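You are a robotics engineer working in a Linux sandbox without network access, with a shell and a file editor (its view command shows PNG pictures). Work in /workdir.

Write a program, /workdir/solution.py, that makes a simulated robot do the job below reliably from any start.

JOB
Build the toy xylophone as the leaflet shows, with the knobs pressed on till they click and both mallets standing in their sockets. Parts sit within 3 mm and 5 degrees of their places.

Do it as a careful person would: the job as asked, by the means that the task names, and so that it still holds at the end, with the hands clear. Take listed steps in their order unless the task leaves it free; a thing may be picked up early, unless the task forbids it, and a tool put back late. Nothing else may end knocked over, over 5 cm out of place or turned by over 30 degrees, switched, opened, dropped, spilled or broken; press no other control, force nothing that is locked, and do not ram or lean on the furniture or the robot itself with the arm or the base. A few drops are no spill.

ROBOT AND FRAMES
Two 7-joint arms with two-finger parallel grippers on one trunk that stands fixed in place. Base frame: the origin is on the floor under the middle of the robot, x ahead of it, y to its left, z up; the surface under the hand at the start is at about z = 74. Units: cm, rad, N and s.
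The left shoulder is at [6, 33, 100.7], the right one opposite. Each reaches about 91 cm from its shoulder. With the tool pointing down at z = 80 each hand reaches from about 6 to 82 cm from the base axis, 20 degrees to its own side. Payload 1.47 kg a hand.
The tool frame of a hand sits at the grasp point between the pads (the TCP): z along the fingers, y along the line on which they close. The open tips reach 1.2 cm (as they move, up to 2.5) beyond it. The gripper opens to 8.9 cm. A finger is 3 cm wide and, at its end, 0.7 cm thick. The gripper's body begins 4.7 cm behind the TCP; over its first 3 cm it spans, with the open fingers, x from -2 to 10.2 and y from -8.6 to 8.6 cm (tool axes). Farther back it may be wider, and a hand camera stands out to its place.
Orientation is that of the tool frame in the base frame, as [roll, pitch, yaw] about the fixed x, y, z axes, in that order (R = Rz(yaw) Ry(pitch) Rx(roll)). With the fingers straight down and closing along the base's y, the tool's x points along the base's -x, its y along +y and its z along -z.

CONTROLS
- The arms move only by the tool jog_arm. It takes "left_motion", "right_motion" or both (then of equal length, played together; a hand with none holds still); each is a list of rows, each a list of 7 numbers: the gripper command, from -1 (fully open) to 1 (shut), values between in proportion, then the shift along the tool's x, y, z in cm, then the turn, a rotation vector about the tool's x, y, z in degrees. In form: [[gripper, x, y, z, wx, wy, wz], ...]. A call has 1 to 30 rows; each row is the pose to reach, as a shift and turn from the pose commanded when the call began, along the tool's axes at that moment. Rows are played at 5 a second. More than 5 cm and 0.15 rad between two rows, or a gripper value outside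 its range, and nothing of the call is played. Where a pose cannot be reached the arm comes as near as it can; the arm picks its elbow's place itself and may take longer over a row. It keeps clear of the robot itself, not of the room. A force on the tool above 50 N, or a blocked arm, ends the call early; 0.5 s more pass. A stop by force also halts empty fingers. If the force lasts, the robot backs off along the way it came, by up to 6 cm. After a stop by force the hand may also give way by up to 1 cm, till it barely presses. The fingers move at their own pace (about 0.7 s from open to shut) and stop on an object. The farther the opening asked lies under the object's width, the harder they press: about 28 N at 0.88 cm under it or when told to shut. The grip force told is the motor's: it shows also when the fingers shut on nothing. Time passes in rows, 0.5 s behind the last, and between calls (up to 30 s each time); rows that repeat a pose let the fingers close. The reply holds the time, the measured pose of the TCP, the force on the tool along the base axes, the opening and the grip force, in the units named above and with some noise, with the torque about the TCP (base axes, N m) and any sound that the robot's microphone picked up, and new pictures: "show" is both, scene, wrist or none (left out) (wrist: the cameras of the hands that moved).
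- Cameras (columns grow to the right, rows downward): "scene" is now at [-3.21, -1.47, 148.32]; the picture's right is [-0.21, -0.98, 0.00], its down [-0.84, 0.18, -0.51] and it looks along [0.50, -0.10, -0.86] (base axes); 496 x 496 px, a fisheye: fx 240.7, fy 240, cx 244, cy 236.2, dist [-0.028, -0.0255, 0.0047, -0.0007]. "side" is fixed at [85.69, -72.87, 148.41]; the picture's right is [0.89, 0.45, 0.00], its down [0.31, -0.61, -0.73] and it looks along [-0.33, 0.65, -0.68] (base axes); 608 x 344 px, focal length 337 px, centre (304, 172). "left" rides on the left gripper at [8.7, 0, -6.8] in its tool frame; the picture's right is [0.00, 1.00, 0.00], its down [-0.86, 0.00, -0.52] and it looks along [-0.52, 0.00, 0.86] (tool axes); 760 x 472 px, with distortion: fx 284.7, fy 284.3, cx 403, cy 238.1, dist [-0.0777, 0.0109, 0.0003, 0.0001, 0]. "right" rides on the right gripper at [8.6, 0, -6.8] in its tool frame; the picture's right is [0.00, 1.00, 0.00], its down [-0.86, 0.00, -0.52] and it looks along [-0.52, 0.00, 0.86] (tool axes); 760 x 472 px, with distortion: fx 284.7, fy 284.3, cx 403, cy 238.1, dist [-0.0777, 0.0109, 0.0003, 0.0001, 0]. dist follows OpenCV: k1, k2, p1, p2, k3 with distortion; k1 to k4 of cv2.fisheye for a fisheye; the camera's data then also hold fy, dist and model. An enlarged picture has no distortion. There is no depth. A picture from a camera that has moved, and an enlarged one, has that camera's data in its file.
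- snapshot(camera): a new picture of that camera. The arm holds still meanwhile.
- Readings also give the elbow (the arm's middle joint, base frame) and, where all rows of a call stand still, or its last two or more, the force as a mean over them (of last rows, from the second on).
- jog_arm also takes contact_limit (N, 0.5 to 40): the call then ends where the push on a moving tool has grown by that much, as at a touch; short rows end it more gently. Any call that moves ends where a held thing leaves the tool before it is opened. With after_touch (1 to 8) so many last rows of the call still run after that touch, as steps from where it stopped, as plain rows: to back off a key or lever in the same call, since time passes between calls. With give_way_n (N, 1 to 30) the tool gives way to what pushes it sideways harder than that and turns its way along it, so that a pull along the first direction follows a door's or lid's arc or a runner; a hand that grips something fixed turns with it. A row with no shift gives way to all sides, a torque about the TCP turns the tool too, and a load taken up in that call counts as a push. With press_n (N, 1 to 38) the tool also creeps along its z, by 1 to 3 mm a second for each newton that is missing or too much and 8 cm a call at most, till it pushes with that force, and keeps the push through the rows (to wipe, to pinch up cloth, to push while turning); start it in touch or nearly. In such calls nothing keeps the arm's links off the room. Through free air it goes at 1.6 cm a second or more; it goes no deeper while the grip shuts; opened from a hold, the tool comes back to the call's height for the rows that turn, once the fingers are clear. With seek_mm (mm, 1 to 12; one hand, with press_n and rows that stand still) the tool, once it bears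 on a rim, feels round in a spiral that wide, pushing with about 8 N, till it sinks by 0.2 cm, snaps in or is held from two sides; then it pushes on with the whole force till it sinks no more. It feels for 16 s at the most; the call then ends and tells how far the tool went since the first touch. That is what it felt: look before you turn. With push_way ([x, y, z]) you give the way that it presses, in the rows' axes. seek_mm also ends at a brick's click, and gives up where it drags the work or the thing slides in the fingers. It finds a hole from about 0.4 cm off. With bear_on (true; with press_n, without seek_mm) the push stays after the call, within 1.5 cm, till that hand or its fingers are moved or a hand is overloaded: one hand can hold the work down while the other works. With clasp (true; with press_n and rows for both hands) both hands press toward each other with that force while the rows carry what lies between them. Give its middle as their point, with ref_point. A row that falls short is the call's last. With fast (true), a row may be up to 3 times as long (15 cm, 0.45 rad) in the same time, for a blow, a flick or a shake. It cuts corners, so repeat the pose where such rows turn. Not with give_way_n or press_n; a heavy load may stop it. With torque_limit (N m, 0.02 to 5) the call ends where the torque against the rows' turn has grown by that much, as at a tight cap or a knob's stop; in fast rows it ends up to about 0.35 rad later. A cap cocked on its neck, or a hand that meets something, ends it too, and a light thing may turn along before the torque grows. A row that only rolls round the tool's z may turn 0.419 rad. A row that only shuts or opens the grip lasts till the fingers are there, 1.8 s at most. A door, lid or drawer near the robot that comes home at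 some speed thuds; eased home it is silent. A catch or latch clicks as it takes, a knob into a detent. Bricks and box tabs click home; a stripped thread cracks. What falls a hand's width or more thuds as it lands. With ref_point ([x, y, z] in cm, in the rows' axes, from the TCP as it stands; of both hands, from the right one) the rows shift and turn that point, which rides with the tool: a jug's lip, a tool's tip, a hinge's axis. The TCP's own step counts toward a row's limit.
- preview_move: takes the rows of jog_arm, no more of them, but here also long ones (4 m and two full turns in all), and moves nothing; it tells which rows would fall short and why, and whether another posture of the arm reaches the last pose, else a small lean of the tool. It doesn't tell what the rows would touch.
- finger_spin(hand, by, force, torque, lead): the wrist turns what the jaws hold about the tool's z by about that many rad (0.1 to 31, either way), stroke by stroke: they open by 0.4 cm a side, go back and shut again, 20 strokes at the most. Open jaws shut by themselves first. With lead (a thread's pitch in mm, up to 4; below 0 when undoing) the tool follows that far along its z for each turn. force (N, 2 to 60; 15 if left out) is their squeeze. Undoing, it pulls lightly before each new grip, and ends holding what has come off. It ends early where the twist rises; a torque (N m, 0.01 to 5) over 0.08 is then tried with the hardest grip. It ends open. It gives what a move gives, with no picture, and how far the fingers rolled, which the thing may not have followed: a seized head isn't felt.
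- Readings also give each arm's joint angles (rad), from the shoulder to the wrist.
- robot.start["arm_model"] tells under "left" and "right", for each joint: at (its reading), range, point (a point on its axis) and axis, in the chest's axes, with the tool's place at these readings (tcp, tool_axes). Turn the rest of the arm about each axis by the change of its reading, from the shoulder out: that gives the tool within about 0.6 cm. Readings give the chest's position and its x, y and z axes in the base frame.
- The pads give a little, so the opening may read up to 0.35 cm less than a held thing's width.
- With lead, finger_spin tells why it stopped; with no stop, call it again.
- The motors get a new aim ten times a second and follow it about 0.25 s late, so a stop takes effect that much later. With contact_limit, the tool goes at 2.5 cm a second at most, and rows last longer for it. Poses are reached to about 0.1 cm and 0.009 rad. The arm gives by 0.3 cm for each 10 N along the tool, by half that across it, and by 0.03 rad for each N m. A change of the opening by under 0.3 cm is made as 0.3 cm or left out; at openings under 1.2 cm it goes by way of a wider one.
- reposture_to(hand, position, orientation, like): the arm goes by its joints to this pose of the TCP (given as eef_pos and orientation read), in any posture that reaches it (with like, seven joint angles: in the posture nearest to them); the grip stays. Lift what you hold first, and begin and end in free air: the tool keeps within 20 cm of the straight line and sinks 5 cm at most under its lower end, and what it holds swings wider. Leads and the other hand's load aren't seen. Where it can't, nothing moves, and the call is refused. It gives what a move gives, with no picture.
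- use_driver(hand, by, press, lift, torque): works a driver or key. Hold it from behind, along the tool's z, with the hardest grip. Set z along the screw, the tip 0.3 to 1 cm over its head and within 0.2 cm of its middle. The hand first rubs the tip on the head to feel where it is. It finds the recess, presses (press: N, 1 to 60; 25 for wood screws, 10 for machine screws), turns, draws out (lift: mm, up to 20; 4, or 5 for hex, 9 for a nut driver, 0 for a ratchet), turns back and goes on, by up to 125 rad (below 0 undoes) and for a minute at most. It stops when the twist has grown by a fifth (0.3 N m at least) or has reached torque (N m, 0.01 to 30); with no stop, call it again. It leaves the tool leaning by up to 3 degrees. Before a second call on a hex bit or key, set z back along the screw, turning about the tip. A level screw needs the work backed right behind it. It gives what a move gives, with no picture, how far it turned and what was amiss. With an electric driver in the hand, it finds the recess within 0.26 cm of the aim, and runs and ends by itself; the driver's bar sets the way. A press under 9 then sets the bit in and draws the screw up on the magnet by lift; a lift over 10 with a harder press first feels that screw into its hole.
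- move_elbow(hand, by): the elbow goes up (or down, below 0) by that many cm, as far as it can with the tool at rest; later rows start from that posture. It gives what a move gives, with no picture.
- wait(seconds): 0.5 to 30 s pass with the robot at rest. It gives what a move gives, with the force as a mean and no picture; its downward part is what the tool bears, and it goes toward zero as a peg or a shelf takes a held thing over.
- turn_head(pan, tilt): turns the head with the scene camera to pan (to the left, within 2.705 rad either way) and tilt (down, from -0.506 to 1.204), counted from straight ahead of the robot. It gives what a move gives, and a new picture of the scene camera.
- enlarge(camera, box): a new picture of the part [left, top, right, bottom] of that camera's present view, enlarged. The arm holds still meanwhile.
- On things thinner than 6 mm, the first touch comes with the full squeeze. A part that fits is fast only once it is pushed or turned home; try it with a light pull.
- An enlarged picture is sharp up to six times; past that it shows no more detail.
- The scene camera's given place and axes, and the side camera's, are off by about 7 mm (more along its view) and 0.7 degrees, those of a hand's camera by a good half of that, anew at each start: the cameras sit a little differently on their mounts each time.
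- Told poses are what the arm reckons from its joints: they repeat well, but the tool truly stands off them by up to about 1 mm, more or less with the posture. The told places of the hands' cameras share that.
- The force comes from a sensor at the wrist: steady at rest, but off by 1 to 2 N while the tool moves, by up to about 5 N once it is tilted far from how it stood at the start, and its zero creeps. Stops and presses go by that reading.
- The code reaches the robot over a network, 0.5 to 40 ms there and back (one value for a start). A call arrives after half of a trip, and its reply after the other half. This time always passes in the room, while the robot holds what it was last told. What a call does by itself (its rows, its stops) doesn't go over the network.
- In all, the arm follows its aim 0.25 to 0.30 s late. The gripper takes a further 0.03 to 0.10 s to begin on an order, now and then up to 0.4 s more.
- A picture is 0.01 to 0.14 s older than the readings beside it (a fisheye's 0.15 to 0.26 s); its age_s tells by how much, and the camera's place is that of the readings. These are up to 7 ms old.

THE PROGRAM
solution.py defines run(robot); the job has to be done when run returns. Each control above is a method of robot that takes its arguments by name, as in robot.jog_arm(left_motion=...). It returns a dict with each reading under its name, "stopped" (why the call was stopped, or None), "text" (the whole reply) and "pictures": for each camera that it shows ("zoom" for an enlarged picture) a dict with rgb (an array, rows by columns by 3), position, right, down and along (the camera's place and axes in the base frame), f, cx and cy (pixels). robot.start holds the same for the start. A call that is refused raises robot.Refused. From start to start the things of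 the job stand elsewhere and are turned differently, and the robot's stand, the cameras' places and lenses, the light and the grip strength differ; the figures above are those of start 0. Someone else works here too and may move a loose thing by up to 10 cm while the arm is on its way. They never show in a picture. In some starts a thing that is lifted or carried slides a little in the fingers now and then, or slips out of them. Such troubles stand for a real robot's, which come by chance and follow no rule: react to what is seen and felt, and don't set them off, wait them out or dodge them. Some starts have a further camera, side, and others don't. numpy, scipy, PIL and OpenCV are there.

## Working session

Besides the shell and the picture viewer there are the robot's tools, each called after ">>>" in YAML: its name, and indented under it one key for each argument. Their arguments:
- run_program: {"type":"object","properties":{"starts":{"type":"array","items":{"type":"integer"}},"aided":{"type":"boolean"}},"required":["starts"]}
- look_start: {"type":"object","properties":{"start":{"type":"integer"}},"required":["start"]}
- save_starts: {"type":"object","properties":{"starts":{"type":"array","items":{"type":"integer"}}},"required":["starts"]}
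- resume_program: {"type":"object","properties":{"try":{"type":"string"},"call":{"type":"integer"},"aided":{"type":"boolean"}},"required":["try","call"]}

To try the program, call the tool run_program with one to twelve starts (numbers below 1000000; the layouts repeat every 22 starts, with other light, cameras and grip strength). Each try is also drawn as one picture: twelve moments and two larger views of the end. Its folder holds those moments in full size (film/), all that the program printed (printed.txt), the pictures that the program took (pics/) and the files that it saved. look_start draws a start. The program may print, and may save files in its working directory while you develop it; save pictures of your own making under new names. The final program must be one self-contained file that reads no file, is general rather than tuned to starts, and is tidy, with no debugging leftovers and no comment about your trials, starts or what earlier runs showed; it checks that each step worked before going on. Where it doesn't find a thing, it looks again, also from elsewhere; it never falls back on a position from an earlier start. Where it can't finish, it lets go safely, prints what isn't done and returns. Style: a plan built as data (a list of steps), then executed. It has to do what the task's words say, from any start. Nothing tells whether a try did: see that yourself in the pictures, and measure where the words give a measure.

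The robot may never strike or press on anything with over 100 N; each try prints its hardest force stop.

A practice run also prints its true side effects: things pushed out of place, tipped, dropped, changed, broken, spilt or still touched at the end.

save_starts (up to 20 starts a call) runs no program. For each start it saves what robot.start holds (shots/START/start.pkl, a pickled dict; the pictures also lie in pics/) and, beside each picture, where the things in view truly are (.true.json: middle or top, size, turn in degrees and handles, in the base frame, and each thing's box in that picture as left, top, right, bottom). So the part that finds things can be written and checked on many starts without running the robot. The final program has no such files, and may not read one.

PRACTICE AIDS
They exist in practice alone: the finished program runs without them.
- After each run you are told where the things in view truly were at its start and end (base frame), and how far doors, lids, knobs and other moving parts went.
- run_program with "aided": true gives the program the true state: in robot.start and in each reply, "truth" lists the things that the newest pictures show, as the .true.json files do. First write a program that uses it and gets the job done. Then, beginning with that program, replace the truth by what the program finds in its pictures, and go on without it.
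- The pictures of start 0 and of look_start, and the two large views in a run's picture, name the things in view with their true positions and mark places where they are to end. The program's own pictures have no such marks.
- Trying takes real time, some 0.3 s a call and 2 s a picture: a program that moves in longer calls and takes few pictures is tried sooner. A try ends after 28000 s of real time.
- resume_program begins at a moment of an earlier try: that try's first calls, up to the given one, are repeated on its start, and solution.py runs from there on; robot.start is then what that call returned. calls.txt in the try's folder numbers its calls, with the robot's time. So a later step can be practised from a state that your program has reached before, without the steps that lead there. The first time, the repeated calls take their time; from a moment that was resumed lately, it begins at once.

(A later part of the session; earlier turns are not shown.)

>>> run_program:
  starts: [110,112,114,116,119,120,122,123,125,126,128,130]

```text
start 110: the program ran to its end; ended at 811 s after 441 calls; force stops 0; side effects: none; picture: runs/024_start110/film.png
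truly, at the start (base frame, cm): xylophone base middle [45.3, -2.7, 77.2], turned -156.0 degrees; brown rail middle [69.1, 14.4, 75.5], turned -94.0 degrees; brown rail middle [70.7, -19.7, 75.5], turned -91.0 degrees; red bar middle [40.5, 18.9, 74.5], turned -86.0 degrees; orange bar middle [56.5, -35.4, 74.5], turned -89.0 degrees; yellow bar middle [87.5, 26.6, 74.5], turned -29.0 degrees; green bar middle [54.7, 41.5, 74.5], turned 65.0 degrees; teal bar middle [52.0, -45.2, 74.5], turned -59.0 degrees; blue bar middle [60.0, -24.8, 74.5], turned -84.0 degrees; purple bar middle [59.4, 30.1, 74.5], turned 141.0 degrees; pink bar middle [49.4, -30.7, 74.5], turned -86.0 degrees; white keeper strip middle [74.4, 13.1, 74.5], turned -89.0 degrees; white keeper strip middle [75.8, -19.0, 74.5], turned -93.0 degrees; mallet middle [67.4, -39.3, 82.0], turned 97.0 degrees; mallet middle [72.9, -38.7, 82.0], turned 97.0 degrees; black knob middle [59.9, 18.0, 74.8], turned 140.0 degrees
truly, at the end (base frame, cm): xylophone base middle [45.3, -2.7, 77.2], turned -156.0 degrees; brown rail middle [45.4, 1.1, 77.1], turned 28.0 degrees; brown rail middle [48.3, -5.1, 77.1], turned -160.0 degrees; red bar middle [55.9, 2.0, 77.4], turned -156.0 degrees; orange bar middle [53.3, 0.9, 77.4], turned 25.0 degrees; yellow bar middle [50.7, -0.3, 77.4], turned -155.0 degrees; green bar middle [48.2, -1.4, 77.4], turned 24.0 degrees; teal bar middle [45.5, -2.5, 77.4], turned 24.0 degrees; blue bar middle [43.0, -3.8, 77.4], turned 25.0 degrees; purple bar middle [40.5, -4.9, 77.4], turned 24.0 degrees; pink bar middle [37.9, -6.1, 77.4], turned 25.0 degrees; white keeper strip middle [45.4, 1.2, 79.0], turned -152.0 degrees; white keeper strip middle [48.3, -5.2, 79.0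], turned 20.0 degrees; mallet middle [32.5, -10.6, 83.1], turned 19.0 degrees; mallet middle [31.0, -6.7, 83.1], turned -161.0 degrees; black knob middle [34.1, -4.9, 80.4], turned 134.0 degrees
The xylophone is built.

start 112: the program ran to its end; ended at 793 s after 433 calls; force stops 0; side effects: none; picture: runs/024_start112/film.png
truly, at the start (base frame, cm): xylophone base middle [57.7, -4.0, 77.2], turned -86.0 degrees; brown rail middle [53.5, 37.3, 75.5], turned 15.0 degrees; brown rail middle [68.9, -20.0, 75.5], turned -92.0 degrees; red bar middle [47.5, 23.1, 74.5], turned -84.0 degrees; orange bar middle [60.9, -32.9, 74.5], turned 0.0 degrees; yellow bar middle [50.6, 29.3, 74.5], turned 97.0 degrees; green bar middle [54.5, 16.6, 74.5], turned -85.0 degrees; teal bar middle [42.2, -42.6, 74.5], turned 64.0 degrees; blue bar middle [40.5, -16.8, 74.5], turned -121.0 degrees; purple bar middle [64.7, 22.2, 74.5], turned 1.0 degrees; pink bar middle [89.7, -42.6, 74.5], turned 99.0 degrees; white keeper strip middle [73.9, 11.6, 74.5], turned -89.0 degrees; white keeper strip middle [74.0, -19.7, 74.5], turned -87.0 degrees; mallet middle [69.4, -39.1, 82.0], turned 94.0 degrees; mallet middle [75.0, -38.6, 82.0], turned 94.0 degrees; black knob middle [71.5, 42.4, 74.8], turned -63.0 degrees
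truly, at the end (base frame, cm): xylophone base middle [57.7, -4.0, 77.2], turned -86.0 degrees; brown rail middle [54.2, -2.5, 77.1], turned -82.0 degrees; brown rail middle [61.1, -2.0, 77.1], turned -90.0 degrees; red bar middle [57.0, 7.5, 77.4], turned -87.0 degrees; orange bar middle [57.1, 4.8, 77.4], turned -86.0 degrees; yellow bar middle [57.3, 1.9, 77.4], turned 94.0 degrees; green bar middle [57.5, -0.9, 77.4], turned -86.0 degrees; teal bar middle [57.8, -3.7, 77.4], turned 94.0 degrees; blue bar middle [57.9, -6.4, 77.4], turned -86.0 degrees; purple bar middle [58.1, -9.3, 77.4], turned 94.0 degrees; pink bar middle [58.4, -12.0, 77.4], turned 94.0 degrees; white keeper strip middle [54.1, -2.5, 79.0], turned 98.0 degrees; white keeper strip middle [61.1, -2.0, 79.0], turned 90.0 degrees; mallet middle [60.8, -18.5, 83.1], turned 49.0 degrees; mallet middle [56.9, -18.7, 83.1], turned 117.0 degrees; black knob middle [52.4, 10.2, 80.4], turned 147.0 degrees
The xylophone is built.

start 114: the program ran to its end; ended at 924 s after 483 calls; force stops 0; side effects: none; picture: runs/024_start114/film.png
truly, at the start (base frame, cm): xylophone base middle [56.7, 1.4, 77.2], turned -89.0 degrees; brown rail middle [69.2, 18.1, 75.5], turned -86.0 degrees; brown rail middle [68.4, -16.4, 75.5], turned -98.0 degrees; red bar middle [57.0, 28.8, 74.5], turned -93.0 degrees; orange bar middle [49.9, -34.7, 74.5], turned -111.0 degrees; yellow bar middle [54.4, 49.1, 74.5], turned 141.0 degrees; green bar middle [52.6, 22.3, 74.5], turned 80.0 degrees; teal bar middle [65.0, -37.8, 74.5], turned -110.0 degrees; blue bar middle [56.5, -18.4, 74.5], turned -91.0 degrees; purple bar middle [83.2, 46.0, 74.5], turned 71.0 degrees; pink bar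 middle [51.0, -26.9, 74.5], turned -93.0 degrees; white keeper strip middle [74.5, 22.9, 74.5], turned -86.0 degrees; white keeper strip middle [74.2, -13.0, 74.5], turned -86.0 degrees; mallet middle [78.1, -32.1, 82.0], turned 94.0 degrees; mallet middle [83.7, -31.8, 82.0], turned 94.0 degrees; black knob middle [89.9, 28.3, 74.8], turned 87.0 degrees
truly, at the end (base frame, cm): xylophone base middle [56.7, 1.4, 77.2], turned -89.0 degrees; brown rail middle [60.1, 3.1, 77.1], turned -93.0 degrees; brown rail middle [53.2, 3.0, 77.1], turned -85.0 degrees; red bar middle [56.5, 12.8, 77.4], turned -89.0 degrees; orange bar middle [56.5, 10.0, 77.4], turned -89.0 degrees; yellow bar middle [56.6, 7.2, 77.4], turned 91.0 degrees; green bar middle [56.6, 4.4, 77.4], turned 91.0 degrees; teal bar middle [56.8, 1.6, 77.4], turned -89.0 degrees; blue bar middle [56.7, -1.2, 77.4], turned -88.0 degrees; purple bar middle [56.7, -4.0, 77.4], turned 91.0 degrees; pink bar middle [56.8, -6.8, 77.4], turned -89.0 degrees; white keeper strip middle [60.2, 3.2, 79.0], turned 87.0 degrees; white keeper strip middle [53.2, 3.0, 79.0], turned 95.0 degrees; mallet middle [59.1, -13.4, 83.1], turned 50.0 degrees; mallet middle [55.2, -13.3, 83.1], turned 105.0 degrees; black knob middle [59.5, -9.7, 80.4], turned -97.0 degrees
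Setback: the fingers did not get hold of the knob.
The xylophone is built.

start 116: the program ran to its end; ended at 1179 s after 569 calls; force stops 0; side effects: none; picture: runs/024_start116/film.png
truly, at the start (base frame, cm): xylophone base middle [53.6, -7.9, 77.2], turned -87.0 degrees; brown rail middle [69.4, 7.0, 75.5], turned -91.0 degrees; brown rail middle [77.3, -9.3, 75.5], turned -89.0 degrees; red bar middle [52.1, 18.6, 74.5], turned -97.0 degrees; orange bar middle [64.8, -53.4, 74.5], turned -88.0 degrees; yellow bar middle [47.7, 30.1, 74.5], turned -86.0 degrees; green bar middle [46.4, 12.9, 74.5], turned -97.0 degrees; teal bar middle [39.6, -38.7, 74.5], turned -97.0 degrees; blue bar middle [54.8, -31.0, 74.5], turned -65.0 degrees; purple bar middle [60.8, 42.5, 74.5], turned -83.0 degrees; pink bar middle [76.3, -46.1, 74.5], turned 105.0 degrees; white keeper strip middle [74.0, 8.5, 74.5], turned -90.0 degrees; white keeper strip middle [64.6, -10.7, 74.5], turned 90.0 degrees; mallet middle [67.0, -34.2, 82.0], turned 114.0 degrees; mallet middle [72.1, -31.9, 82.0], turned 114.0 degrees; black knob middle [69.2, 30.6, 74.8], turned -102.0 degrees
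truly, at the end (base frame, cm): xylophone base middle [53.6, -7.9, 77.2], turned -87.0 degrees; brown rail middle [57.0, -6.0, 77.1], turned -91.0 degrees; brown rail middle [50.0, -6.4, 77.1], turned -83.0 degrees; red bar middle [53.0, 3.6, 77.4], turned -87.0 degrees; orange bar middle [53.2, 0.7, 77.4], turned -87.0 degrees; yellow bar middle [53.3, -2.0, 77.4], turned -87.0 degrees; green bar middle [53.5, -4.9, 77.4], turned -87.0 degrees; teal bar middle [53.6, -7.6, 77.4], turned -87.0 degrees; blue bar middle [53.8, -10.3, 77.4], turned -87.0 degrees; purple bar middle [53.8, -13.2, 77.4], turned -87.0 degrees; pink bar middle [54.0, -15.9, 77.4], turned 93.0 degrees; white keeper strip middle [50.0, -6.3, 79.0], turned -83.0 degrees; white keeper strip middle [56.9, -6.0, 79.0], turned 89.0 degrees; mallet middle [56.5, -22.5, 83.1], turned 49.0 degrees; mallet middle [52.3, -22.6, 83.1], turned 178.0 degrees; black knob middle [51.5, -19.1, 80.4], turned -88.0 degrees
Setback: the yellow bar is not in the fingers as it should be.
Setback: the fingers did not get hold of the purple bar.
Setback: the fingers did not get hold of the keeper strip.
The xylophone is built.

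start 119: the program ran to its end; ended at 1184 s after 565 calls; force stops 0; side effects: none; picture: runs/024_start119/film.png
truly, at the start (base frame, cm): xylophone base middle [48.3, -3.1, 77.2], turned -74.0 degrees; brown rail middle [68.1, 14.5, 75.5], turned -88.0 degrees; brown rail middle [67.2, -22.6, 75.5], turned -90.0 degrees; red bar middle [56.1, 23.2, 74.5], turned -85.0 degrees; orange bar middle [52.9, -32.4, 74.5], turned -52.0 degrees; yellow bar middle [45.7, 35.3, 74.5], turned -34.0 degrees; green bar middle [55.4, 17.9, 74.5], turned -92.0 degrees; teal bar middle [62.3, -47.8, 74.5], turned 91.0 degrees; blue bar middle [56.5, -24.0, 74.5], turned -90.0 degrees; purple bar middle [58.0, 49.6, 74.5], turned -34.0 degrees; pink bar middle [63.1, -1.3, 74.5], turned -10.0 degrees; white keeper strip middle [72.8, 12.8, 74.5], turned -95.0 degrees; white keeper strip middle [90.0, -32.4, 74.5], turned -78.0 degrees; mallet middle [68.4, -40.8, 82.0], turned 89.0 degrees; mallet middle [74.0, -40.9, 82.0], turned 89.0 degrees; black knob middle [82.0, 29.3, 74.8], turned 136.0 degrees
truly, at the end (base frame, cm): xylophone base middle [48.3, -3.2, 77.2], turned -74.0 degrees; brown rail middle [51.2, -0.6, 77.1], turned -78.0 degrees; brown rail middle [44.5, -2.4, 77.1], turned -70.0 degrees; red bar middle [45.2, 8.0, 77.4], turned -75.0 degrees; orange bar middle [45.9, 5.3, 77.4], turned -74.0 degrees; yellow bar middle [46.7, 2.6, 77.4], turned -75.0 degrees; green bar middle [47.4, -0.1, 77.4], turned -75.0 degrees; teal bar middle [48.2, -2.8, 77.4], turned 105.0 degrees; blue bar middle [49.0, -5.5, 77.4], turned -74.0 degrees; purple bar middle [49.7, -8.2, 77.4], turned -75.0 degrees; pink bar middle [50.5, -10.9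, 77.4], turned 106.0 degrees; white keeper strip middle [51.2, -0.6, 79.0], turned 102.0 degrees; white keeper strip middle [44.5, -2.5, 79.0], turned -70.0 degrees; mallet middle [54.3, -16.7, 83.1], turned 78.0 degrees; mallet middle [50.5, -17.8, 83.1], turned 105.0 degrees; black knob middle [53.8, -13.1, 80.4], turned 61.0 degrees
Setback: the fingers did not get hold of the rail.
Setback: the fingers did not get hold of the keeper strip.
The xylophone is built.

start 120: the program ran to its end; ended at 1320 s after 636 calls; force stops 0; side effects: none; picture: runs/024_start120/film.png
truly, at the start (base frame, cm): xylophone base middle [47.1, 7.0, 77.2], turned -156.0 degrees; brown rail middle [68.9, 21.5, 75.5], turned -91.0 degrees; brown rail middle [69.5, -8.1, 75.5], turned -93.0 degrees; red bar middle [36.4, 26.5, 74.5], turned -84.0 degrees; orange bar middle [42.2, -25.7, 74.5], turned -97.0 degrees; yellow bar middle [53.4, 27.9, 74.5], turned 107.0 degrees; green bar middle [81.5, 39.5, 74.5], turned 148.0 degrees; teal bar middle [56.9, -36.4, 74.5], turned 114.0 degrees; blue bar middle [86.3, -27.1, 74.5], turned 153.0 degrees; purple bar middle [36.7, 38.9, 74.5], turned -28.0 degrees; pink bar middle [46.6, -15.6, 74.5], turned -93.0 degrees; white keeper strip middle [73.7, 24.7, 74.5], turned -90.0 degrees; white keeper strip middle [73.3, -9.7, 74.5], turned -89.0 degrees; mallet middle [70.3, -30.9, 82.0], turned 83.0 degrees; mallet middle [75.9, -31.6, 82.0], turned 83.0 degrees; black knob middle [51.2, 48.0, 74.8], turned -103.0 degrees
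truly, at the end (base frame, cm): xylophone base middle [47.3, 7.2, 77.2], turned -156.0 degrees; brown rail middle [47.5, 11.0, 77.1], turned 28.0 degrees; brown rail middle [50.3, 4.7, 77.1], turned -160.0 degrees; red bar middle [57.9, 11.9, 77.4], turned -156.0 degrees; orange bar middle [55.2, 10.8, 77.4], turned 24.0 degrees; yellow bar middle [52.7, 9.6, 77.4], turned 25.0 degrees; green bar middle [50.2, 8.5, 77.4], turned 24.0 degrees; teal bar middle [47.6, 7.3, 77.4], turned -155.0 degrees; blue bar middle [45.1, 6.1, 77.4], turned -155.0 degrees; purple bar middle [42.6, 5.0, 77.4], turned -156.0 degrees; pink bar middle [40.0, 3.8, 77.4], turned -156.0 degrees; white keeper strip middle [47.4, 11.1, 79.0], turned -152.0 degrees; white keeper strip middle [50.3, 4.7, 79.0], turned 20.0 degrees; mallet middle [34.5, -0.7, 83.1], turned 119.0 degrees; mallet middle [33.2, 3.1, 83.1], turned -167.0 degrees; black knob middle [38.2, 0.3, 80.4], turned 4.0 degrees
Setback: the fingers did not get hold of the red bar.
Setback: the right arm was stopped: stopped in row 4 (right hand): the held thing left the tool; the commanded pose is now the measured one.
Setback: the right arm was stopped: stopped in row 15 (right hand): the held thing left the tool; the commanded pose is now the measured one.
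Setback: the fingers did not get hold of the keeper strip.
The xylophone is built.

start 122: the program ran to its end; ended at 1071 s after 548 calls; force stops 0; side effects: none; picture: runs/024_start122/film.png
truly, at the start (base frame, cm): xylophone base middle [44.6, -5.0, 77.2], turned 143.0 degrees; brown rail middle [65.4, 11.9, 75.5], turned -92.0 degrees; brown rail middle [70.8, -16.4, 75.5], turned -89.0 degrees; red bar middle [87.6, 30.5, 74.5], turned 37.0 degrees; orange bar middle [83.5, -35.7, 74.5], turned 57.0 degrees; yellow bar middle [62.7, 44.2, 74.5], turned 109.0 degrees; green bar middle [39.7, 38.8, 74.5], turned -16.0 degrees; teal bar middle [54.8, -43.1, 74.5], turned -76.0 degrees; blue bar middle [54.5, -24.1, 74.5], turned -82.0 degrees; purple bar middle [42.6, 23.5, 74.5], turned -155.0 degrees; pink bar middle [39.1, -24.5, 74.5], turned -81.0 degrees; white keeper strip middle [71.7, 13.4, 74.5], turned -79.0 degrees; white keeper strip middle [74.0, -18.5, 74.5], turned -90.0 degrees; mallet middle [67.4, -38.3, 82.0], turned 98.0 degrees; mallet middle [73.0, -37.5, 82.0], turned 98.0 degrees; black knob middle [64.5, 30.3, 74.8], turned 143.0 degrees
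truly, at the end (base frame, cm): xylophone base middle [38.0, -3.3, 77.2], turned 145.0 degrees; brown rail middle [41.4, -1.4, 77.1], turned -31.0 degrees; brown rail middle [37.4, -7.1, 77.1], turned 141.0 degrees; red bar middle [47.4, -10.0, 77.4], turned -36.0 degrees; orange bar middle [45.1, -8.3, 77.4], turned 144.0 degrees; yellow bar middle [42.8, -6.6, 77.4], turned -36.0 degrees; green bar middle [40.5, -5.1, 77.4], turned 145.0 degrees; teal bar middle [38.3, -3.5, 77.4], turned -36.0 degrees; blue bar middle [36.0, -1.8, 77.4], turned -35.0 degrees; purple bar middle [33.7, -0.2, 77.4], turned 144.0 degrees; pink bar middle [31.4, 1.5, 77.4], turned 145.0 degrees; white keeper strip middle [41.4, -1.5, 79.0], turned -32.0 degrees; white keeper strip middle [37.4, -7.1, 79.0], turned -39.0 degrees; mallet middle [24.7, 3.6, 83.1], turned -90.0 degrees; mallet middle [27.2, 6.9, 83.1], turned -166.0 degrees; black knob middle [52.4, -8.1, 80.4], turned 25.0 degrees
Setback: the base is not where it was.
Setback: the knob is not in the fingers as it should be.
The xylophone is built.

start 123: the program ran to its end; ended at 873 s after 458 calls; force stops 0; side effects: none; picture: runs/024_start123/film.png
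truly, at the start (base frame, cm): xylophone base middle [57.1, 8.3, 77.2], turned -91.0 degrees; brown rail middle [68.3, 24.6, 75.5], turned -96.0 degrees; brown rail middle [68.9, -8.0, 75.5], turned -98.0 degrees; red bar middle [53.9, 34.2, 74.5], turned -95.0 degrees; orange bar middle [44.9, -22.4, 74.5], turned -18.0 degrees; yellow bar middle [59.5, 52.6, 74.5], turned 146.0 degrees; green bar middle [53.9, 29.2, 74.5], turned -89.0 degrees; teal bar middle [65.7, -30.9, 74.5], turned 58.0 degrees; blue bar middle [57.1, -14.0, 74.5], turned -81.0 degrees; purple bar middle [58.8, 40.6, 74.5], turned -73.0 degrees; pink bar middle [58.5, -22.8, 74.5], turned -88.0 degrees; white keeper strip middle [75.0, 24.1, 74.5], turned -96.0 degrees; white keeper strip middle [74.6, -10.8, 74.5], turned -91.0 degrees; mallet middle [82.3, -25.5, 82.0], turned 66.0 degrees; mallet middle [87.4, -27.8, 82.0], turned 66.0 degrees; black knob middle [69.2, 42.2, 74.8], turned -4.0 degrees
truly, at the end (base frame, cm): xylophone base middle [57.2, 8.2, 77.2], turned -91.0 degrees; brown rail middle [60.7, 9.8, 77.1], turned 85.0 degrees; brown rail middle [53.8, 10.0, 77.1], turned -87.0 degrees; red bar middle [57.4, 19.7, 77.4], turned -91.0 degrees; orange bar middle [57.4, 17.0, 77.4], turned 89.0 degrees; yellow bar middle [57.3, 14.1, 77.4], turned 89.0 degrees; green bar middle [57.2, 11.3, 77.4], turned -91.0 degrees; teal bar middle [57.2, 8.5, 77.4], turned 89.0 degrees; blue bar middle [57.2, 5.7, 77.4], turned -91.0 degrees; purple bar middle [57.1, 2.9, 77.4], turned -91.0 degrees; pink bar middle [57.0, 0.2, 77.4], turned -92.0 degrees; white keeper strip middle [60.7, 9.9, 79.0], turned 85.0 degrees; white keeper strip middle [53.8, 10.0, 79.0], turned 93.0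 degrees; mallet middle [59.0, -6.3, 83.1], turned 30.0 degrees; mallet middle [54.8, -6.4, 83.1], turned 69.0 degrees; black knob middle [54.4, -2.8, 80.4], turned 174.0 degrees
Setback: the fingers did not get hold of the orange bar.
The xylophone is built.

start 125: the program ran to its end; ended at 844 s after 450 calls; force stops 0; side effects: none; picture: runs/024_start125/film.png
truly, at the start (base frame, cm): xylophone base middle [46.6, -4.1, 77.2], turned -149.0 degrees; brown rail middle [77.4, 10.9, 75.5], turned 92.0 degrees; brown rail middle [68.5, -4.1, 75.5], turned -88.0 degrees; red bar middle [63.8, 18.3, 74.5], turned -121.0 degrees; orange bar middle [50.6, -32.6, 74.5], turned -91.0 degrees; yellow bar middle [70.2, 33.2, 74.5], turned -102.0 degrees; green bar middle [53.1, 43.7, 74.5], turned 75.0 degrees; teal bar middle [35.5, -38.5, 74.5], turned -91.0 degrees; blue bar middle [54.1, -22.7, 74.5], turned -94.0 degrees; purple bar middle [41.5, 24.2, 74.5], turned 73.0 degrees; pink bar middle [82.0, -44.2, 74.5], turned -148.0 degrees; white keeper strip middle [73.8, 13.0, 74.5], turned -90.0 degrees; white keeper strip middle [74.6, -18.5, 74.5], turned -91.0 degrees; mallet middle [68.7, -42.0, 82.0], turned 62.0 degrees; mallet middle [73.6, -44.6, 82.0], turned 62.0 degrees; black knob middle [88.3, 41.4, 74.8], turned 127.0 degrees
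truly, at the end (base frame, cm): xylophone base middle [46.6, -4.1, 77.2], turned -149.0 degrees; brown rail middle [46.3, -0.3, 77.1], turned -145.0 degrees; brown rail middle [49.9, -6.2, 77.1], turned -153.0 degrees; red bar middle [56.5, 1.7, 77.4], turned -149.0 degrees; orange bar middle [54.0, 0.3, 77.4], turned 31.0 degrees; yellow bar middle [51.7, -1.1, 77.4], turned -149.0 degrees; green bar middle [49.3, -2.5, 77.4], turned 31.0 degrees; teal bar middle [46.9, -3.9, 77.4], turned 31.0 degrees; blue bar middle [44.4, -5.3, 77.4], turned 31.0 degrees; purple bar middle [42.0, -6.8, 77.4], turned 31.0 degrees; pink bar middle [39.6, -8.3, 77.4], turned -149.0 degrees; white keeper strip middle [46.2, -0.3, 79.0], turned -145.0 degrees; white keeper strip middle [49.8, -6.2, 79.0], turned 27.0 degrees; mallet middle [35.0, -13.3, 83.1], turned 58.0 degrees; mallet middle [32.7, -9.8, 83.1], turned 164.0 degrees; black knob middle [35.7, -7.6, 80.4], turned 113.0 degrees
The xylophone is built.

start 126: the program ran to its end; ended at 941 s after 487 calls; force stops 0; side effects: none; picture: runs/024_start126/film.png
truly, at the start (base frame, cm): xylophone base middle [57.5, -2.5, 77.2], turned -97.0 degrees; brown rail middle [69.3, 17.9, 75.5], turned -89.0 degrees; brown rail middle [70.7, -16.8, 75.5], turned -90.0 degrees; red bar middle [40.0, 18.6, 74.5], turned 96.0 degrees; orange bar middle [51.4, -32.3, 74.5], turned 178.0 degrees; yellow bar middle [50.3, 40.6, 74.5], turned -60.0 degrees; green bar middle [56.9, 19.8, 74.5], turned -74.0 degrees; teal bar middle [81.5, -40.9, 74.5], turned 5.0 degrees; blue bar middle [62.6, -26.9, 74.5], turned -95.0 degrees; purple bar middle [64.4, 32.1, 74.5], turned -173.0 degrees; pink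 bar middle [71.9, -46.1, 74.5], turned 90.0 degrees; white keeper strip middle [74.9, 14.3, 74.5], turned -93.0 degrees; white keeper strip middle [75.0, -19.3, 74.5], turned -87.0 degrees; mallet middle [70.0, -40.3, 82.0], turned 95.0 degrees; mallet middle [75.6, -39.8, 82.0], turned 95.0 degrees; black knob middle [88.8, 37.1, 74.8], turned 100.0 degrees
truly, at the end (base frame, cm): xylophone base middle [57.5, -2.5, 77.2], turned -97.0 degrees; brown rail middle [54.4, -0.4, 77.1], turned 87.0 degrees; brown rail middle [61.2, -1.3, 77.1], turned -101.0 degrees; red bar middle [59.0, 8.9, 77.4], turned 82.0 degrees; orange bar middle [58.6, 6.1, 77.4], turned 83.0 degrees; yellow bar middle [58.3, 3.3, 77.4], turned -98.0 degrees; green bar middle [58.0, 0.6, 77.4], turned -98.0 degrees; teal bar middle [57.6, -2.3, 77.4], turned -97.0 degrees; blue bar middle [57.2, -5.0, 77.4], turned -98.0 degrees; purple bar middle [57.0, -7.7, 77.4], turned -97.0 degrees; pink bar middle [56.5, -10.5, 77.4], turned 83.0 degrees; white keeper strip middle [54.3, -0.4, 79.0], turned 87.0 degrees; white keeper strip middle [61.1, -1.3, 79.0], turned 79.0 degrees; mallet middle [57.8, -17.5, 83.1], turned 81.0 degrees; mallet middle [53.7, -16.9, 83.1], turned 100.0 degrees; black knob middle [58.7, -13.8, 80.4], turned 25.0 degrees
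Setback: the fingers did not get hold of the pink bar.
The xylophone is built.

start 128: the program ran to its end; ended at 885 s after 473 calls; force stops 0; side effects: none; picture: runs/024_start128/film.png
truly, at the start (base frame, cm): xylophone base middle [49.1, -11.7, 77.2], turned -176.0 degrees; brown rail middle [69.3, 12.4, 75.5], turned -84.0 degrees; brown rail middle [69.2, -18.5, 75.5], turned -92.0 degrees; red bar middle [52.0, 27.5, 74.5], turned -76.0 degrees; orange bar middle [42.2, -38.4, 74.5], turned -125.0 degrees; yellow bar middle [49.6, 40.2, 74.5], turned 79.0 degrees; green bar middle [54.1, 4.3, 74.5], turned -128.0 degrees; teal bar middle [45.3, -48.4, 74.5], turned -93.0 degrees; blue bar middle [86.2, -34.6, 74.5], turned 148.0 degrees; purple bar middle [69.5, 35.3, 74.5], turned 99.0 degrees; pink bar middle [54.5, -27.2, 74.5], turned 72.0 degrees; white keeper strip middle [76.4, 12.6, 74.5], turned -94.0 degrees; white keeper strip middle [74.6, -19.0, 74.5], turned -92.0 degrees; mallet middle [63.2, -38.3, 82.0], turned 75.0 degrees; mallet middle [68.6, -39.7, 82.0], turned 75.0 degrees; black knob middle [65.1, 45.4, 74.8], turned 96.0 degrees
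truly, at the end (base frame, cm): xylophone base middle [49.1, -11.7, 77.2], turned -176.0 degrees; brown rail middle [50.6, -8.2, 77.1], turned 8.0 degrees; brown rail middle [51.1, -15.1, 77.1], turned 0.0 degrees; red bar middle [60.7, -11.0, 77.4], turned -176.0 degrees; orange bar middle [57.8, -11.3, 77.4], turned 4.0 degrees; yellow bar middle [55.0, -11.4, 77.4], turned 4.0 degrees; green bar middle [52.2, -11.6, 77.4], turned -175.0 degrees; teal bar middle [49.3, -11.7, 77.4], turned 4.0 degrees; blue bar middle [46.7, -11.9, 77.4], turned 4.0 degrees; purple bar middle [43.9, -12.2, 77.4], turned 4.0 degrees; pink bar middle [41.0, -12.4, 77.4], turned -176.0 degrees; white keeper strip middle [50.6, -8.1, 79.0], turned 8.0 degrees; white keeper strip middle [51.1, -15.1, 79.0], turned 0.0 degrees; mallet middle [34.6, -14.6, 83.1], turned 107.0 degrees; mallet middle [34.4, -11.0, 83.1], turned 86.0 degrees; black knob middle [37.9, -9.9, 80.4], turned -69.0 degrees
The xylophone is built.

start 130: the program ran to its end; ended at 970 s after 515 calls; force stops 0; side effects: none; picture: runs/024_start130/film.png
truly, at the start (base frame, cm): xylophone base middle [46.2, -8.0, 77.2], turned -59.0 degrees; brown rail middle [67.9, 14.1, 75.5], turned -95.0 degrees; brown rail middle [65.8, -15.2, 75.5], turned -79.0 degrees; red bar middle [35.1, 18.8, 74.5], turned 153.0 degrees; orange bar middle [51.4, -40.2, 74.5], turned -87.0 degrees; yellow bar middle [62.3, 42.7, 74.5], turned -142.0 degrees; green bar middle [49.3, 26.0, 74.5], turned -59.0 degrees; teal bar middle [47.9, -50.7, 74.5], turned 97.0 degrees; blue bar middle [62.4, -46.4, 74.5], turned 175.0 degrees; purple bar middle [90.7, 19.8, 74.5], turned 27.0 degrees; pink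 bar middle [55.7, -33.9, 74.5], turned 111.0 degrees; white keeper strip middle [74.0, 10.8, 74.5], turned -88.0 degrees; white keeper strip middle [73.7, -27.4, 74.5], turned -95.0 degrees; mallet middle [68.2, -49.8, 82.0], turned 107.0 degrees; mallet middle [73.6, -48.2, 82.0], turned 107.0 degrees; black knob middle [49.0, 34.3, 74.8], turned 16.0 degrees
truly, at the end (base frame, cm): xylophone base middle [46.2, -8.0, 77.2], turned -59.0 degrees; brown rail middle [42.4, -8.3, 77.1], turned -55.0 degrees; brown rail middle [48.3, -4.7, 77.1], turned -63.0 degrees; red bar middle [40.2, 1.9, 77.4], turned 120.0 degrees; orange bar middle [41.7, -0.6, 77.4], turned -59.0 degrees; yellow bar middle [43.1, -3.0, 77.4], turned 122.0 degrees; green bar middle [44.6, -5.3, 77.4], turned -59.0 degrees; teal bar middle [46.1, -7.7, 77.4], turned 121.0 degrees; blue bar middle [47.5, -10.2, 77.4], turned -59.0 degrees; purple bar middle [49.0, -12.5, 77.4], turned 121.0 degrees; pink bar middle [50.4, -14.9, 77.4], turned 121.0 degrees; white keeper strip middle [42.3, -8.3, 79.0], turned 125.0 degrees; white keeper strip middle [48.3, -4.8, 79.0], turned -63.0 degrees; mallet middle [52.1, -21.4, 83.1], turned 136.0 degrees; mallet middle [55.8, -19.5, 83.1], turned 137.0 degrees; black knob middle [34.9, 2.1, 80.4], turned 18.0 degrees
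Setback: the fingers did not get hold of the yellow bar.
Setback: the left arm was stopped: stopped in row 6 (left hand): the held thing left the tool; the commanded pose is now the measured one.
The xylophone is built.
```

```bash
cd /workdir; for d in runs/024_*; do echo "== $d snaps $(grep -c -i 'heard.*snap' $d/log.txt) thuds $(grep -c -i 'heard.*thud' $d/log.txt)"; grep -v "stops so far" $d/log.txt | grep -i -E "blocked|joints off|care|skip|thud|no click" | cut -c1-200 | head -8; done; cat dev/hooks.py
```

```text
== runs/024_start110 snaps 4 thuds 0
== runs/024_start112 snaps 4 thuds 0
== runs/024_start114 snaps 4 thuds 0
== runs/024_start116 snaps 4 thuds 0
[578|c272|s84]   care 0.6
== runs/024_start119 snaps 4 thuds 0
[192|c85|s31]   care 0.6
[231|c91|s34]   care 0.6
[411|c193|s61]   care 0.6
[414|c194|s61]   joints off [-0.76  0.45  0.52  2.09 -1.78  0.36  1.6 ] [-0.62  0.42  0.36  2.09 -1.78  0.29  1.63]
[422|c199|s62]   care 0.6
== runs/024_start120 snaps 4 thuds 1
[262|c118|s40]   joints off [ 0.85 -1.83  1.27  2.74  0.88  1.72  1.13] [ 0.91 -1.67  1.27  2.76  0.81  1.6   1.22]
[390|c166|s57]   care 0.6
[667|c306|s89]   ! right stopped in row 15 (right hand): the held thing left the tool; the commanded pose is now the measured one ['heard: thud'] [0.5 0.  0.1]
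[920|c425|s129]   care 0.6
== runs/024_start122 snaps 4 thuds 0
== runs/024_start123 snaps 4 thuds 0
[285|c126|s42]   care 0.6
== runs/024_start125 snaps 4 thuds 0
== runs/024_start126 snaps 4 thuds 0
== runs/024_start128 snaps 4 thuds 0
== runs/024_start130 snaps 4 thuds 0


import pickle, time
np.set_printoptions(precision=2, suppress=True, linewidth=200)
SHOTS, NOW, CALLS, MARKS = [], [0.0], [0], {}
SHOW = np.array([1, 1, 1, 57.3, 57.3, 57.3])
LOGF = open("log.txt", "w") if "OFFLINE" not in globals() else None
def log(*a):
    print(f"[{NOW[0]:.0f}|c{CALLS[0]}|s{len(SHOTS)-1}]", *[round(float(x), 2) if isinstance(x, (float, np.floating)) else x for x in a], flush=True, file=LOGF)
def note(arm, reply):
    NOW[0] = reply["time_s"]; CALLS[0] += NOW[0] > 0
    odd = [l for l in reply["text"].split("\n") if l and not l.startswith(("left_", "right_", "time_s", "chest", "head", "stopped", "truth")) and "picture" not in l and "joints allow" not in l]
    stop = reply["stopped"] or ""
    if "as much as was asked" in stop and len(stop) < 190: stop = ""
    if (stop or odd) and reply["time_s"] > 0: log("  !", arm.side, stop[:200], [o[:200] for o in odd], arm.force)
def true_change(kind, guess, frame):
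    truth = SHOTS[-1].get("truth")
    if not truth: return ""
    truth = truth["things"] if isinstance(truth, dict) else truth
    mid = apply(guess, kind.bounds.mean(0))
    near = min((t for t in truth if kind.name in t["name"]), key=lambda t: norm(t["centre"] - mid), default=None)
    if near is None or norm(near["centre"] - mid) > 8: return "-"
    return f"{(near['centre'] - mid) @ frame[:3, :3]} t{near['tilt']}"
VERBOSE = False
def true_of(kind, place):
    for shot in SHOTS[::-1][:4]:
        truth = shot.get("truth")
        if not truth: return ""
        truth = truth["things"] if isinstance(truth, dict) else truth
        for t in truth:
            if kind.name in t["name"] and norm(t["centre"] - place) < 6: return f"true {t['centre']} t{t['tilt']} y{t['yaw']}"
    return "-"
def mark(w, move):
    log("MOVE", describe(move))
    MARKS[CALLS[0]] = dict(dump(w), seated=[(k.name, s) for k, s in w.seated], gains=[a.gain for a in w.arms], aims=[a.aim for a in w.arms], openings=[a.opening for a in w.arms], fetched=[t.fetched for t in w.things])
def keep(arm, picture):
    SHOTS.append(dict(side=arm.side, pic={k: v for k, v in picture.items() if k != "rgb"}, gap=arm.gap, gain=arm.gain, mount=arm.mount, q=arm.joints, aim=arm.aim, call=CALLS[0], truth=arm.reply.get("truth"), fits=[]))
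def fitted(views, e):
    if len(views) == 1 and SHOTS and np.allclose(views[0].eye, (views[0].told @ SHOTS[-1]["mount"])[:3, 3]) and np.allclose(views[0].told[:3, 3], SHOTS[-1]["pic"]["position"]):
        name = next((k.name for k in (BASE, LEAFLET, HOLDER, *PARTS) if k.solids[0] is e.solids[0]), None)
        SHOTS[-1]["fits"].append(dict(name=name, n=len(e.solids), guess=e.guess, pose=e.pose, share=e.share, frame=e.frame, spread=e.spread))
def dump(w):
    return dict(things=[(t.kind.name, t.pose) for t in w.things], heights=w.clutter.heights.astype(np.uint8), mounts=[a.mount for a in w.arms], joints=[a.joints for a in w.arms])
def describe(m):
    h=m.hold;y,p,r=tool_angles(h.after)/DEG;sk=yaw_of(h.before@inv(h.after))/DEG
    return f'{m.thing.kind.name} {m.arm.side[0]} c{m.cost:.0f} p{p:.0f} o{h.after[0,3]:.0f}'+(f' r{r:.0f}' if abs(r)>1 else '')+(f' k{sk:.0f}' if abs(sk)>1 else '')+(f' s{m.swivel}' if m.swivel else '')+(' slant' if m.slant else '')+f' {m.start[0,3]:.0f},{m.start[1,3]:.0f}'+(' LAY' if m.step is LAY_DOWN else ' DRAW' if m.step is DRAW else '')+f' >{m.goal[0,3]:.0f},{m.goal[1,3]:.0f}'
```

```bash
cd /workdir; for d in runs/024_*; do echo "== $d"; grep -v "stops so far" $d/log.txt | grep -B4 -A1 "TROUBLE" | cut -c1-190; done
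```

```text
== runs/024_start110
== runs/024_start112
== runs/024_start114
[620|c330|s87]  press [-1.7  1.  19.9] [52.15 15.69 83.66]
[628|c334|s87] MOVE knob l c3 p0 o0 45,41 >55,-10
[634|c337|s88]  at pick 0.89 [ 0.14  0.   -0.   -0.    0.    0.06] [0.03 0.02] wide 0.89
[639|c340|s88]  gap 0.0 [-0.1  0.3 -0.1]
[642|c342|s88] TROUBLE the fingers did not get hold of the knob
[688|c365|s98] stock [] base 0.9 [('knob', array([49.7, 44.9]))]
== runs/024_start116
[275|c129|s38] MOVE yellow bar l c6 p10 o-2 48,30 >53,-2
[280|c132|s39]  at pick 0.93 [ 0.16  0.24 -0.02  0.   -0.03  0.21] [0.01 0.01] wide 0.93
[286|c135|s39]  gap 2.44 [ 0.2 -0.1  0. ]
[288|c137|s40]  held 0.17 [ 0.    0.06 -0.02  0.   -0.12  1.18] true 
[288|c137|s40] TROUBLE the yellow bar is not in the fingers as it should be
[313|c151|s45]   swing left 1 [ 0.6  -0.16  0.07  2.23 -0.5   0.69  1.  ] [ 49.04   5.   101.77]
--
[496|c243|s73] MOVE purple bar l c4 p0 o0 r10 61,42 LAY >30,12
[528|c246|s74]  at pick 0.84 [ 0.04  0.07 -0.01  0.    0.    0.11] [0.03 0.01] wide 0.84
[533|c249|s74]  gap 2.49 [0.2 0.2 0.1]
[534|c250|s74]   ! left stopped in row 5 (left hand): the held thing left the tool; the commanded pose is now the measured one [] [-0.2  0.2 -0.2]
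[534|c250|s74] TROUBLE the fingers did not get hold of the purple bar
[554|c260|s79]   swing left 1 [ 0.61 -0.15  0.06  2.23 -0.51  0.69  1.  ] [ 49.04   5.   101.77]
--
[759|c346|s102] MOVE keeper strip l c4 p0 o6 74,8 >50,-6
[766|c349|s103]  at pick 0.98 [-0.01  0.08  0.02 -0.1  -0.    0.11] [0.01 0.02] wide 0.98
[771|c352|s103]  gap 1.41 [0.2 0.1 0.6]
[772|c353|s103]   ! left stopped in row 5 (left hand): the held thing left the tool; the commanded pose is now the measured one [] [0.  0.3 0. ]
[772|c353|s103] TROUBLE the fingers did not get hold of the keeper strip
[792|c363|s108]   swing left 1 [ 0.63 -0.15  0.04  2.22 -0.51  0.7   1.01] [ 49.04   5.   101.77]
== runs/024_start119
[133|c55|s20] MOVE rail r c4 p0 o4 67,-22 >44,-2
[140|c58|s21]  at pick 0.92 [ 0.1   0.08  0.01 -0.01  0.01 -0.03] [0.01 0.02] wide 0.92
[145|c61|s21]  gap 1.4 [-0.2  0.4  0.2]
[146|c62|s21]   ! right stopped in row 5 (right hand): the held thing left the tool; the commanded pose is now the measured one [] [ 0.   0.1 -0.1]
[146|c62|s21] TROUBLE the fingers did not get hold of the rail
[192|c85|s31] stock [] base 0.96 []
--
[768|c356|s102] MOVE keeper strip r c2 p10 o4 65,0 >44,-2
[775|c359|s103]  at pick 0.98 [ 0.13  0.08  0.02 -0.07  0.    0.18] [0.01 0.02] wide 0.98
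[780|c362|s103]  gap 1.4 [ 0.5 -0.8  0.1]
[782|c363|s103]   ! right stopped in row 5 (right hand): the held thing left the tool; the commanded pose is now the measured one [] [ 0.6 -0.6 -0.6]
[782|c363|s103] TROUBLE the fingers did not get hold of the keeper strip
[829|c386|s113] stock [] base 0.9 []
== runs/024_start120
[180|c85|s29]  seated 0.79 0.03 0.23 tilt 0.65 
[186|c87|s29] MOVE red bar l c1 p0 o-0 36,27 >58,12
[192|c90|s30]  at pick 0.88 [ 0.07 -0.19 -0.03  0.01 -0.09 -0.06] [0.02 0.01] wide 0.88
[196|c92|s30]  gap 3.8 [-0.5  0.7  2.1]
[198|c94|s30] TROUBLE the fingers did not get hold of the red bar
[244|c117|s40] stock [] base 0.96 [('red bar', array([29.7, 26.8]))]
--
[288|c128|s44] MOVE red bar r c2 p20 o2 s0.7 30,27 LAY >35,18
[303|c132|s45]  at pick 0.89 [ 0.14  0.15 -0.03  0.01 -0.06  0.07] [0.02 0.01] wide 0.88
[308|c135|s45]  gap 2.4 [-1.2  0.5  0.8]
[311|c137|s45]   ! right stopped in row 4 (right hand): the held thing left the tool; the commanded pose is now the measured one [] [-0.8  0.   0.7]
[311|c137|s45] TROUBLE the right arm was stopped: stopped in row 4 (right hand): the held thing left the tool; the commanded pose is now the measured one
[359|c161|s55] stock [] base 0.97 []
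--
[645|c298|s88] MOVE blue bar r c14 p-18 o-0 r13 k-11 86,-27 LAY >60,-12
[656|c301|s89]  at pick 0.78 [-0.03 -0.12 -0.01  0.05 -0.04 -0.34] [0.02 0.02] wide 0.78
[661|c304|s89]  gap 2.48 [-0.9  0.4  0.4]
[667|c306|s89]   ! right stopped in row 15 (right hand): the held thing left the tool; the commanded pose is now the measured one ['heard: thud'] [0.5 0.  0.1]
[667|c306|s89] TROUBLE the right arm was stopped: stopped in row 15 (right hand): the held thing left the tool; the commanded pose is now the measured one
[713|c329|s99] stock [] base 0.9 [('blue bar', array([ 63.1, -19.3]))]
--
[859|c395|s118] MOVE keeper strip l c2 p0 o4 74,25 >47,11
[866|c398|s119]  at pick 0.98 [-0.05  0.11 -0.01  0.    0.   -0.14] [0.01 0.02] wide 0.98
[871|c401|s119]  gap 1.4 [0.1 0.9 1.5]
[872|c402|s119]   ! left stopped in row 5 (left hand): the held thing left the tool; the commanded pose is now the measured one [] [0.1 0.8 0.5]
[872|c402|s119] TROUBLE the fingers did not get hold of the keeper strip
[920|c425|s129] stock [] base 0.9 []
== runs/024_start122
[107|c42|s16]  gap 1.4 [-0.2  0.1  0.3]
[110|c44|s17]  held 0.93 [-0.01  0.02  0.04 -0.09  0.09 -0.03] true 
[114|c46|s18]   base 0.0 [0. 0. 0.] 1.0
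[114|c46|s18]   base 0.01 [ 0.    0.35 -0.  ] 0.01
[114|c46|s18] TROUBLE the base is not where it was
[169|c73|s28] stock [] base 0.93 [('base', array([38.1, -3.2]))]
--
[780|c392|s107]  held 0.8 [-0.08  0.03 -0.07  0.    0.07  0.01] true 
[780|c392|s107]    misfit 0.17 height 4.05
[782|c394|s108]   base 0.93 [ 0.   -0.02 -0.01] 0.02
[782|c394|s108]  held 0.54 [-0.03  0.01 -0.03 -0.    0.01 -0.  ] true 
[782|c394|s108] TROUBLE the knob is not in the fingers as it should be
[838|c421|s118] stock [] base 0.9 []
== runs/024_start123
[200|c91|s30]  seated 0.98 0.03 0.04 tilt 0.25 
[205|c93|s30] MOVE orange bar l c6 p0 o-0 45,-22 >57,17
[212|c96|s31]  at pick 0.87 [ 0.07  0.12 -0.02 -0.06  0.02 -0.16] [0.01 0.02] wide 0.86
[217|c99|s31]  gap 0.0 [0.1 0.  0.3]
[220|c101|s31] TROUBLE the fingers did not get hold of the orange bar
[268|c124|s41] stock [] base 0.93 [('orange bar', array([ 45.3, -13.1]))]
== runs/024_start125
== runs/024_start126
[430|c218|s61] MOVE pink bar r c12 p29 o3 r12 k22 slant 72,-46 LAY >35,-18
[439|c221|s62]  at pick 0.86 [ 0.22 -0.01 -0.   -0.   -0.    0.4 ] [0.02 0.01] wide 0.86
[444|c224|s62]  gap 2.48 [0.2 0.7 0.9]
[445|c225|s62]   ! right stopped in row 4 (right hand): the held thing left the tool; the commanded pose is now the measured one [] [-0.4  0.7 -0.6]
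[445|c225|s62] TROUBLE the fingers did not get hold of the pink bar
[492|c248|s72] stock [] base 0.93 [('pink bar', array([ 71.5, -47.3]))]
== runs/024_start128
== runs/024_start130
[224|c109|s35]  seated 0.86 0.03 0.08 tilt 0.33 
[229|c111|s35] MOVE yellow bar l c8 p0 o4 62,43 >43,-3
[237|c114|s36]  at pick 0.87 [-0.05  0.02 -0.01 -0.02 -0.02 -0.13] [0.02 0.03] wide 0.87
[242|c117|s36]  gap 0.0 [-0.7  0.3 -0.1]
[245|c119|s36] TROUBLE the fingers did not get hold of the yellow bar
[264|c129|s41]   swing left 1 [ 0.6  -0.16  0.07  2.23 -0.5   0.69  1.  ] [ 49.04   5.   101.77]
--
[359|c170|s54]  at pick 0.87 [-0.01 -0.07 -0.02  0.03 -0.05 -0.2 ] [0.02 0.01] wide 0.87
[364|c173|s54]  gap 2.41 [-0.7  0.4  1.8]
[366|c175|s55]  held 0.86 [ 0.01 -0.01 -0.11  0.   -0.13 -0.18] true 
[368|c176|s55]   ! left stopped in row 6 (left hand): the held thing left the tool; the commanded pose is now the measured one [] [-0.4  0.  -0.2]
[368|c176|s55] TROUBLE the left arm was stopped: stopped in row 6 (left hand): the held thing left the tool; the commanded pose is now the measured one
[387|c186|s60]   swing left 1 [ 0.64 -0.15  0.04  2.23 -0.51  0.7   1.01] [ 49.04   5.   101.77]
```

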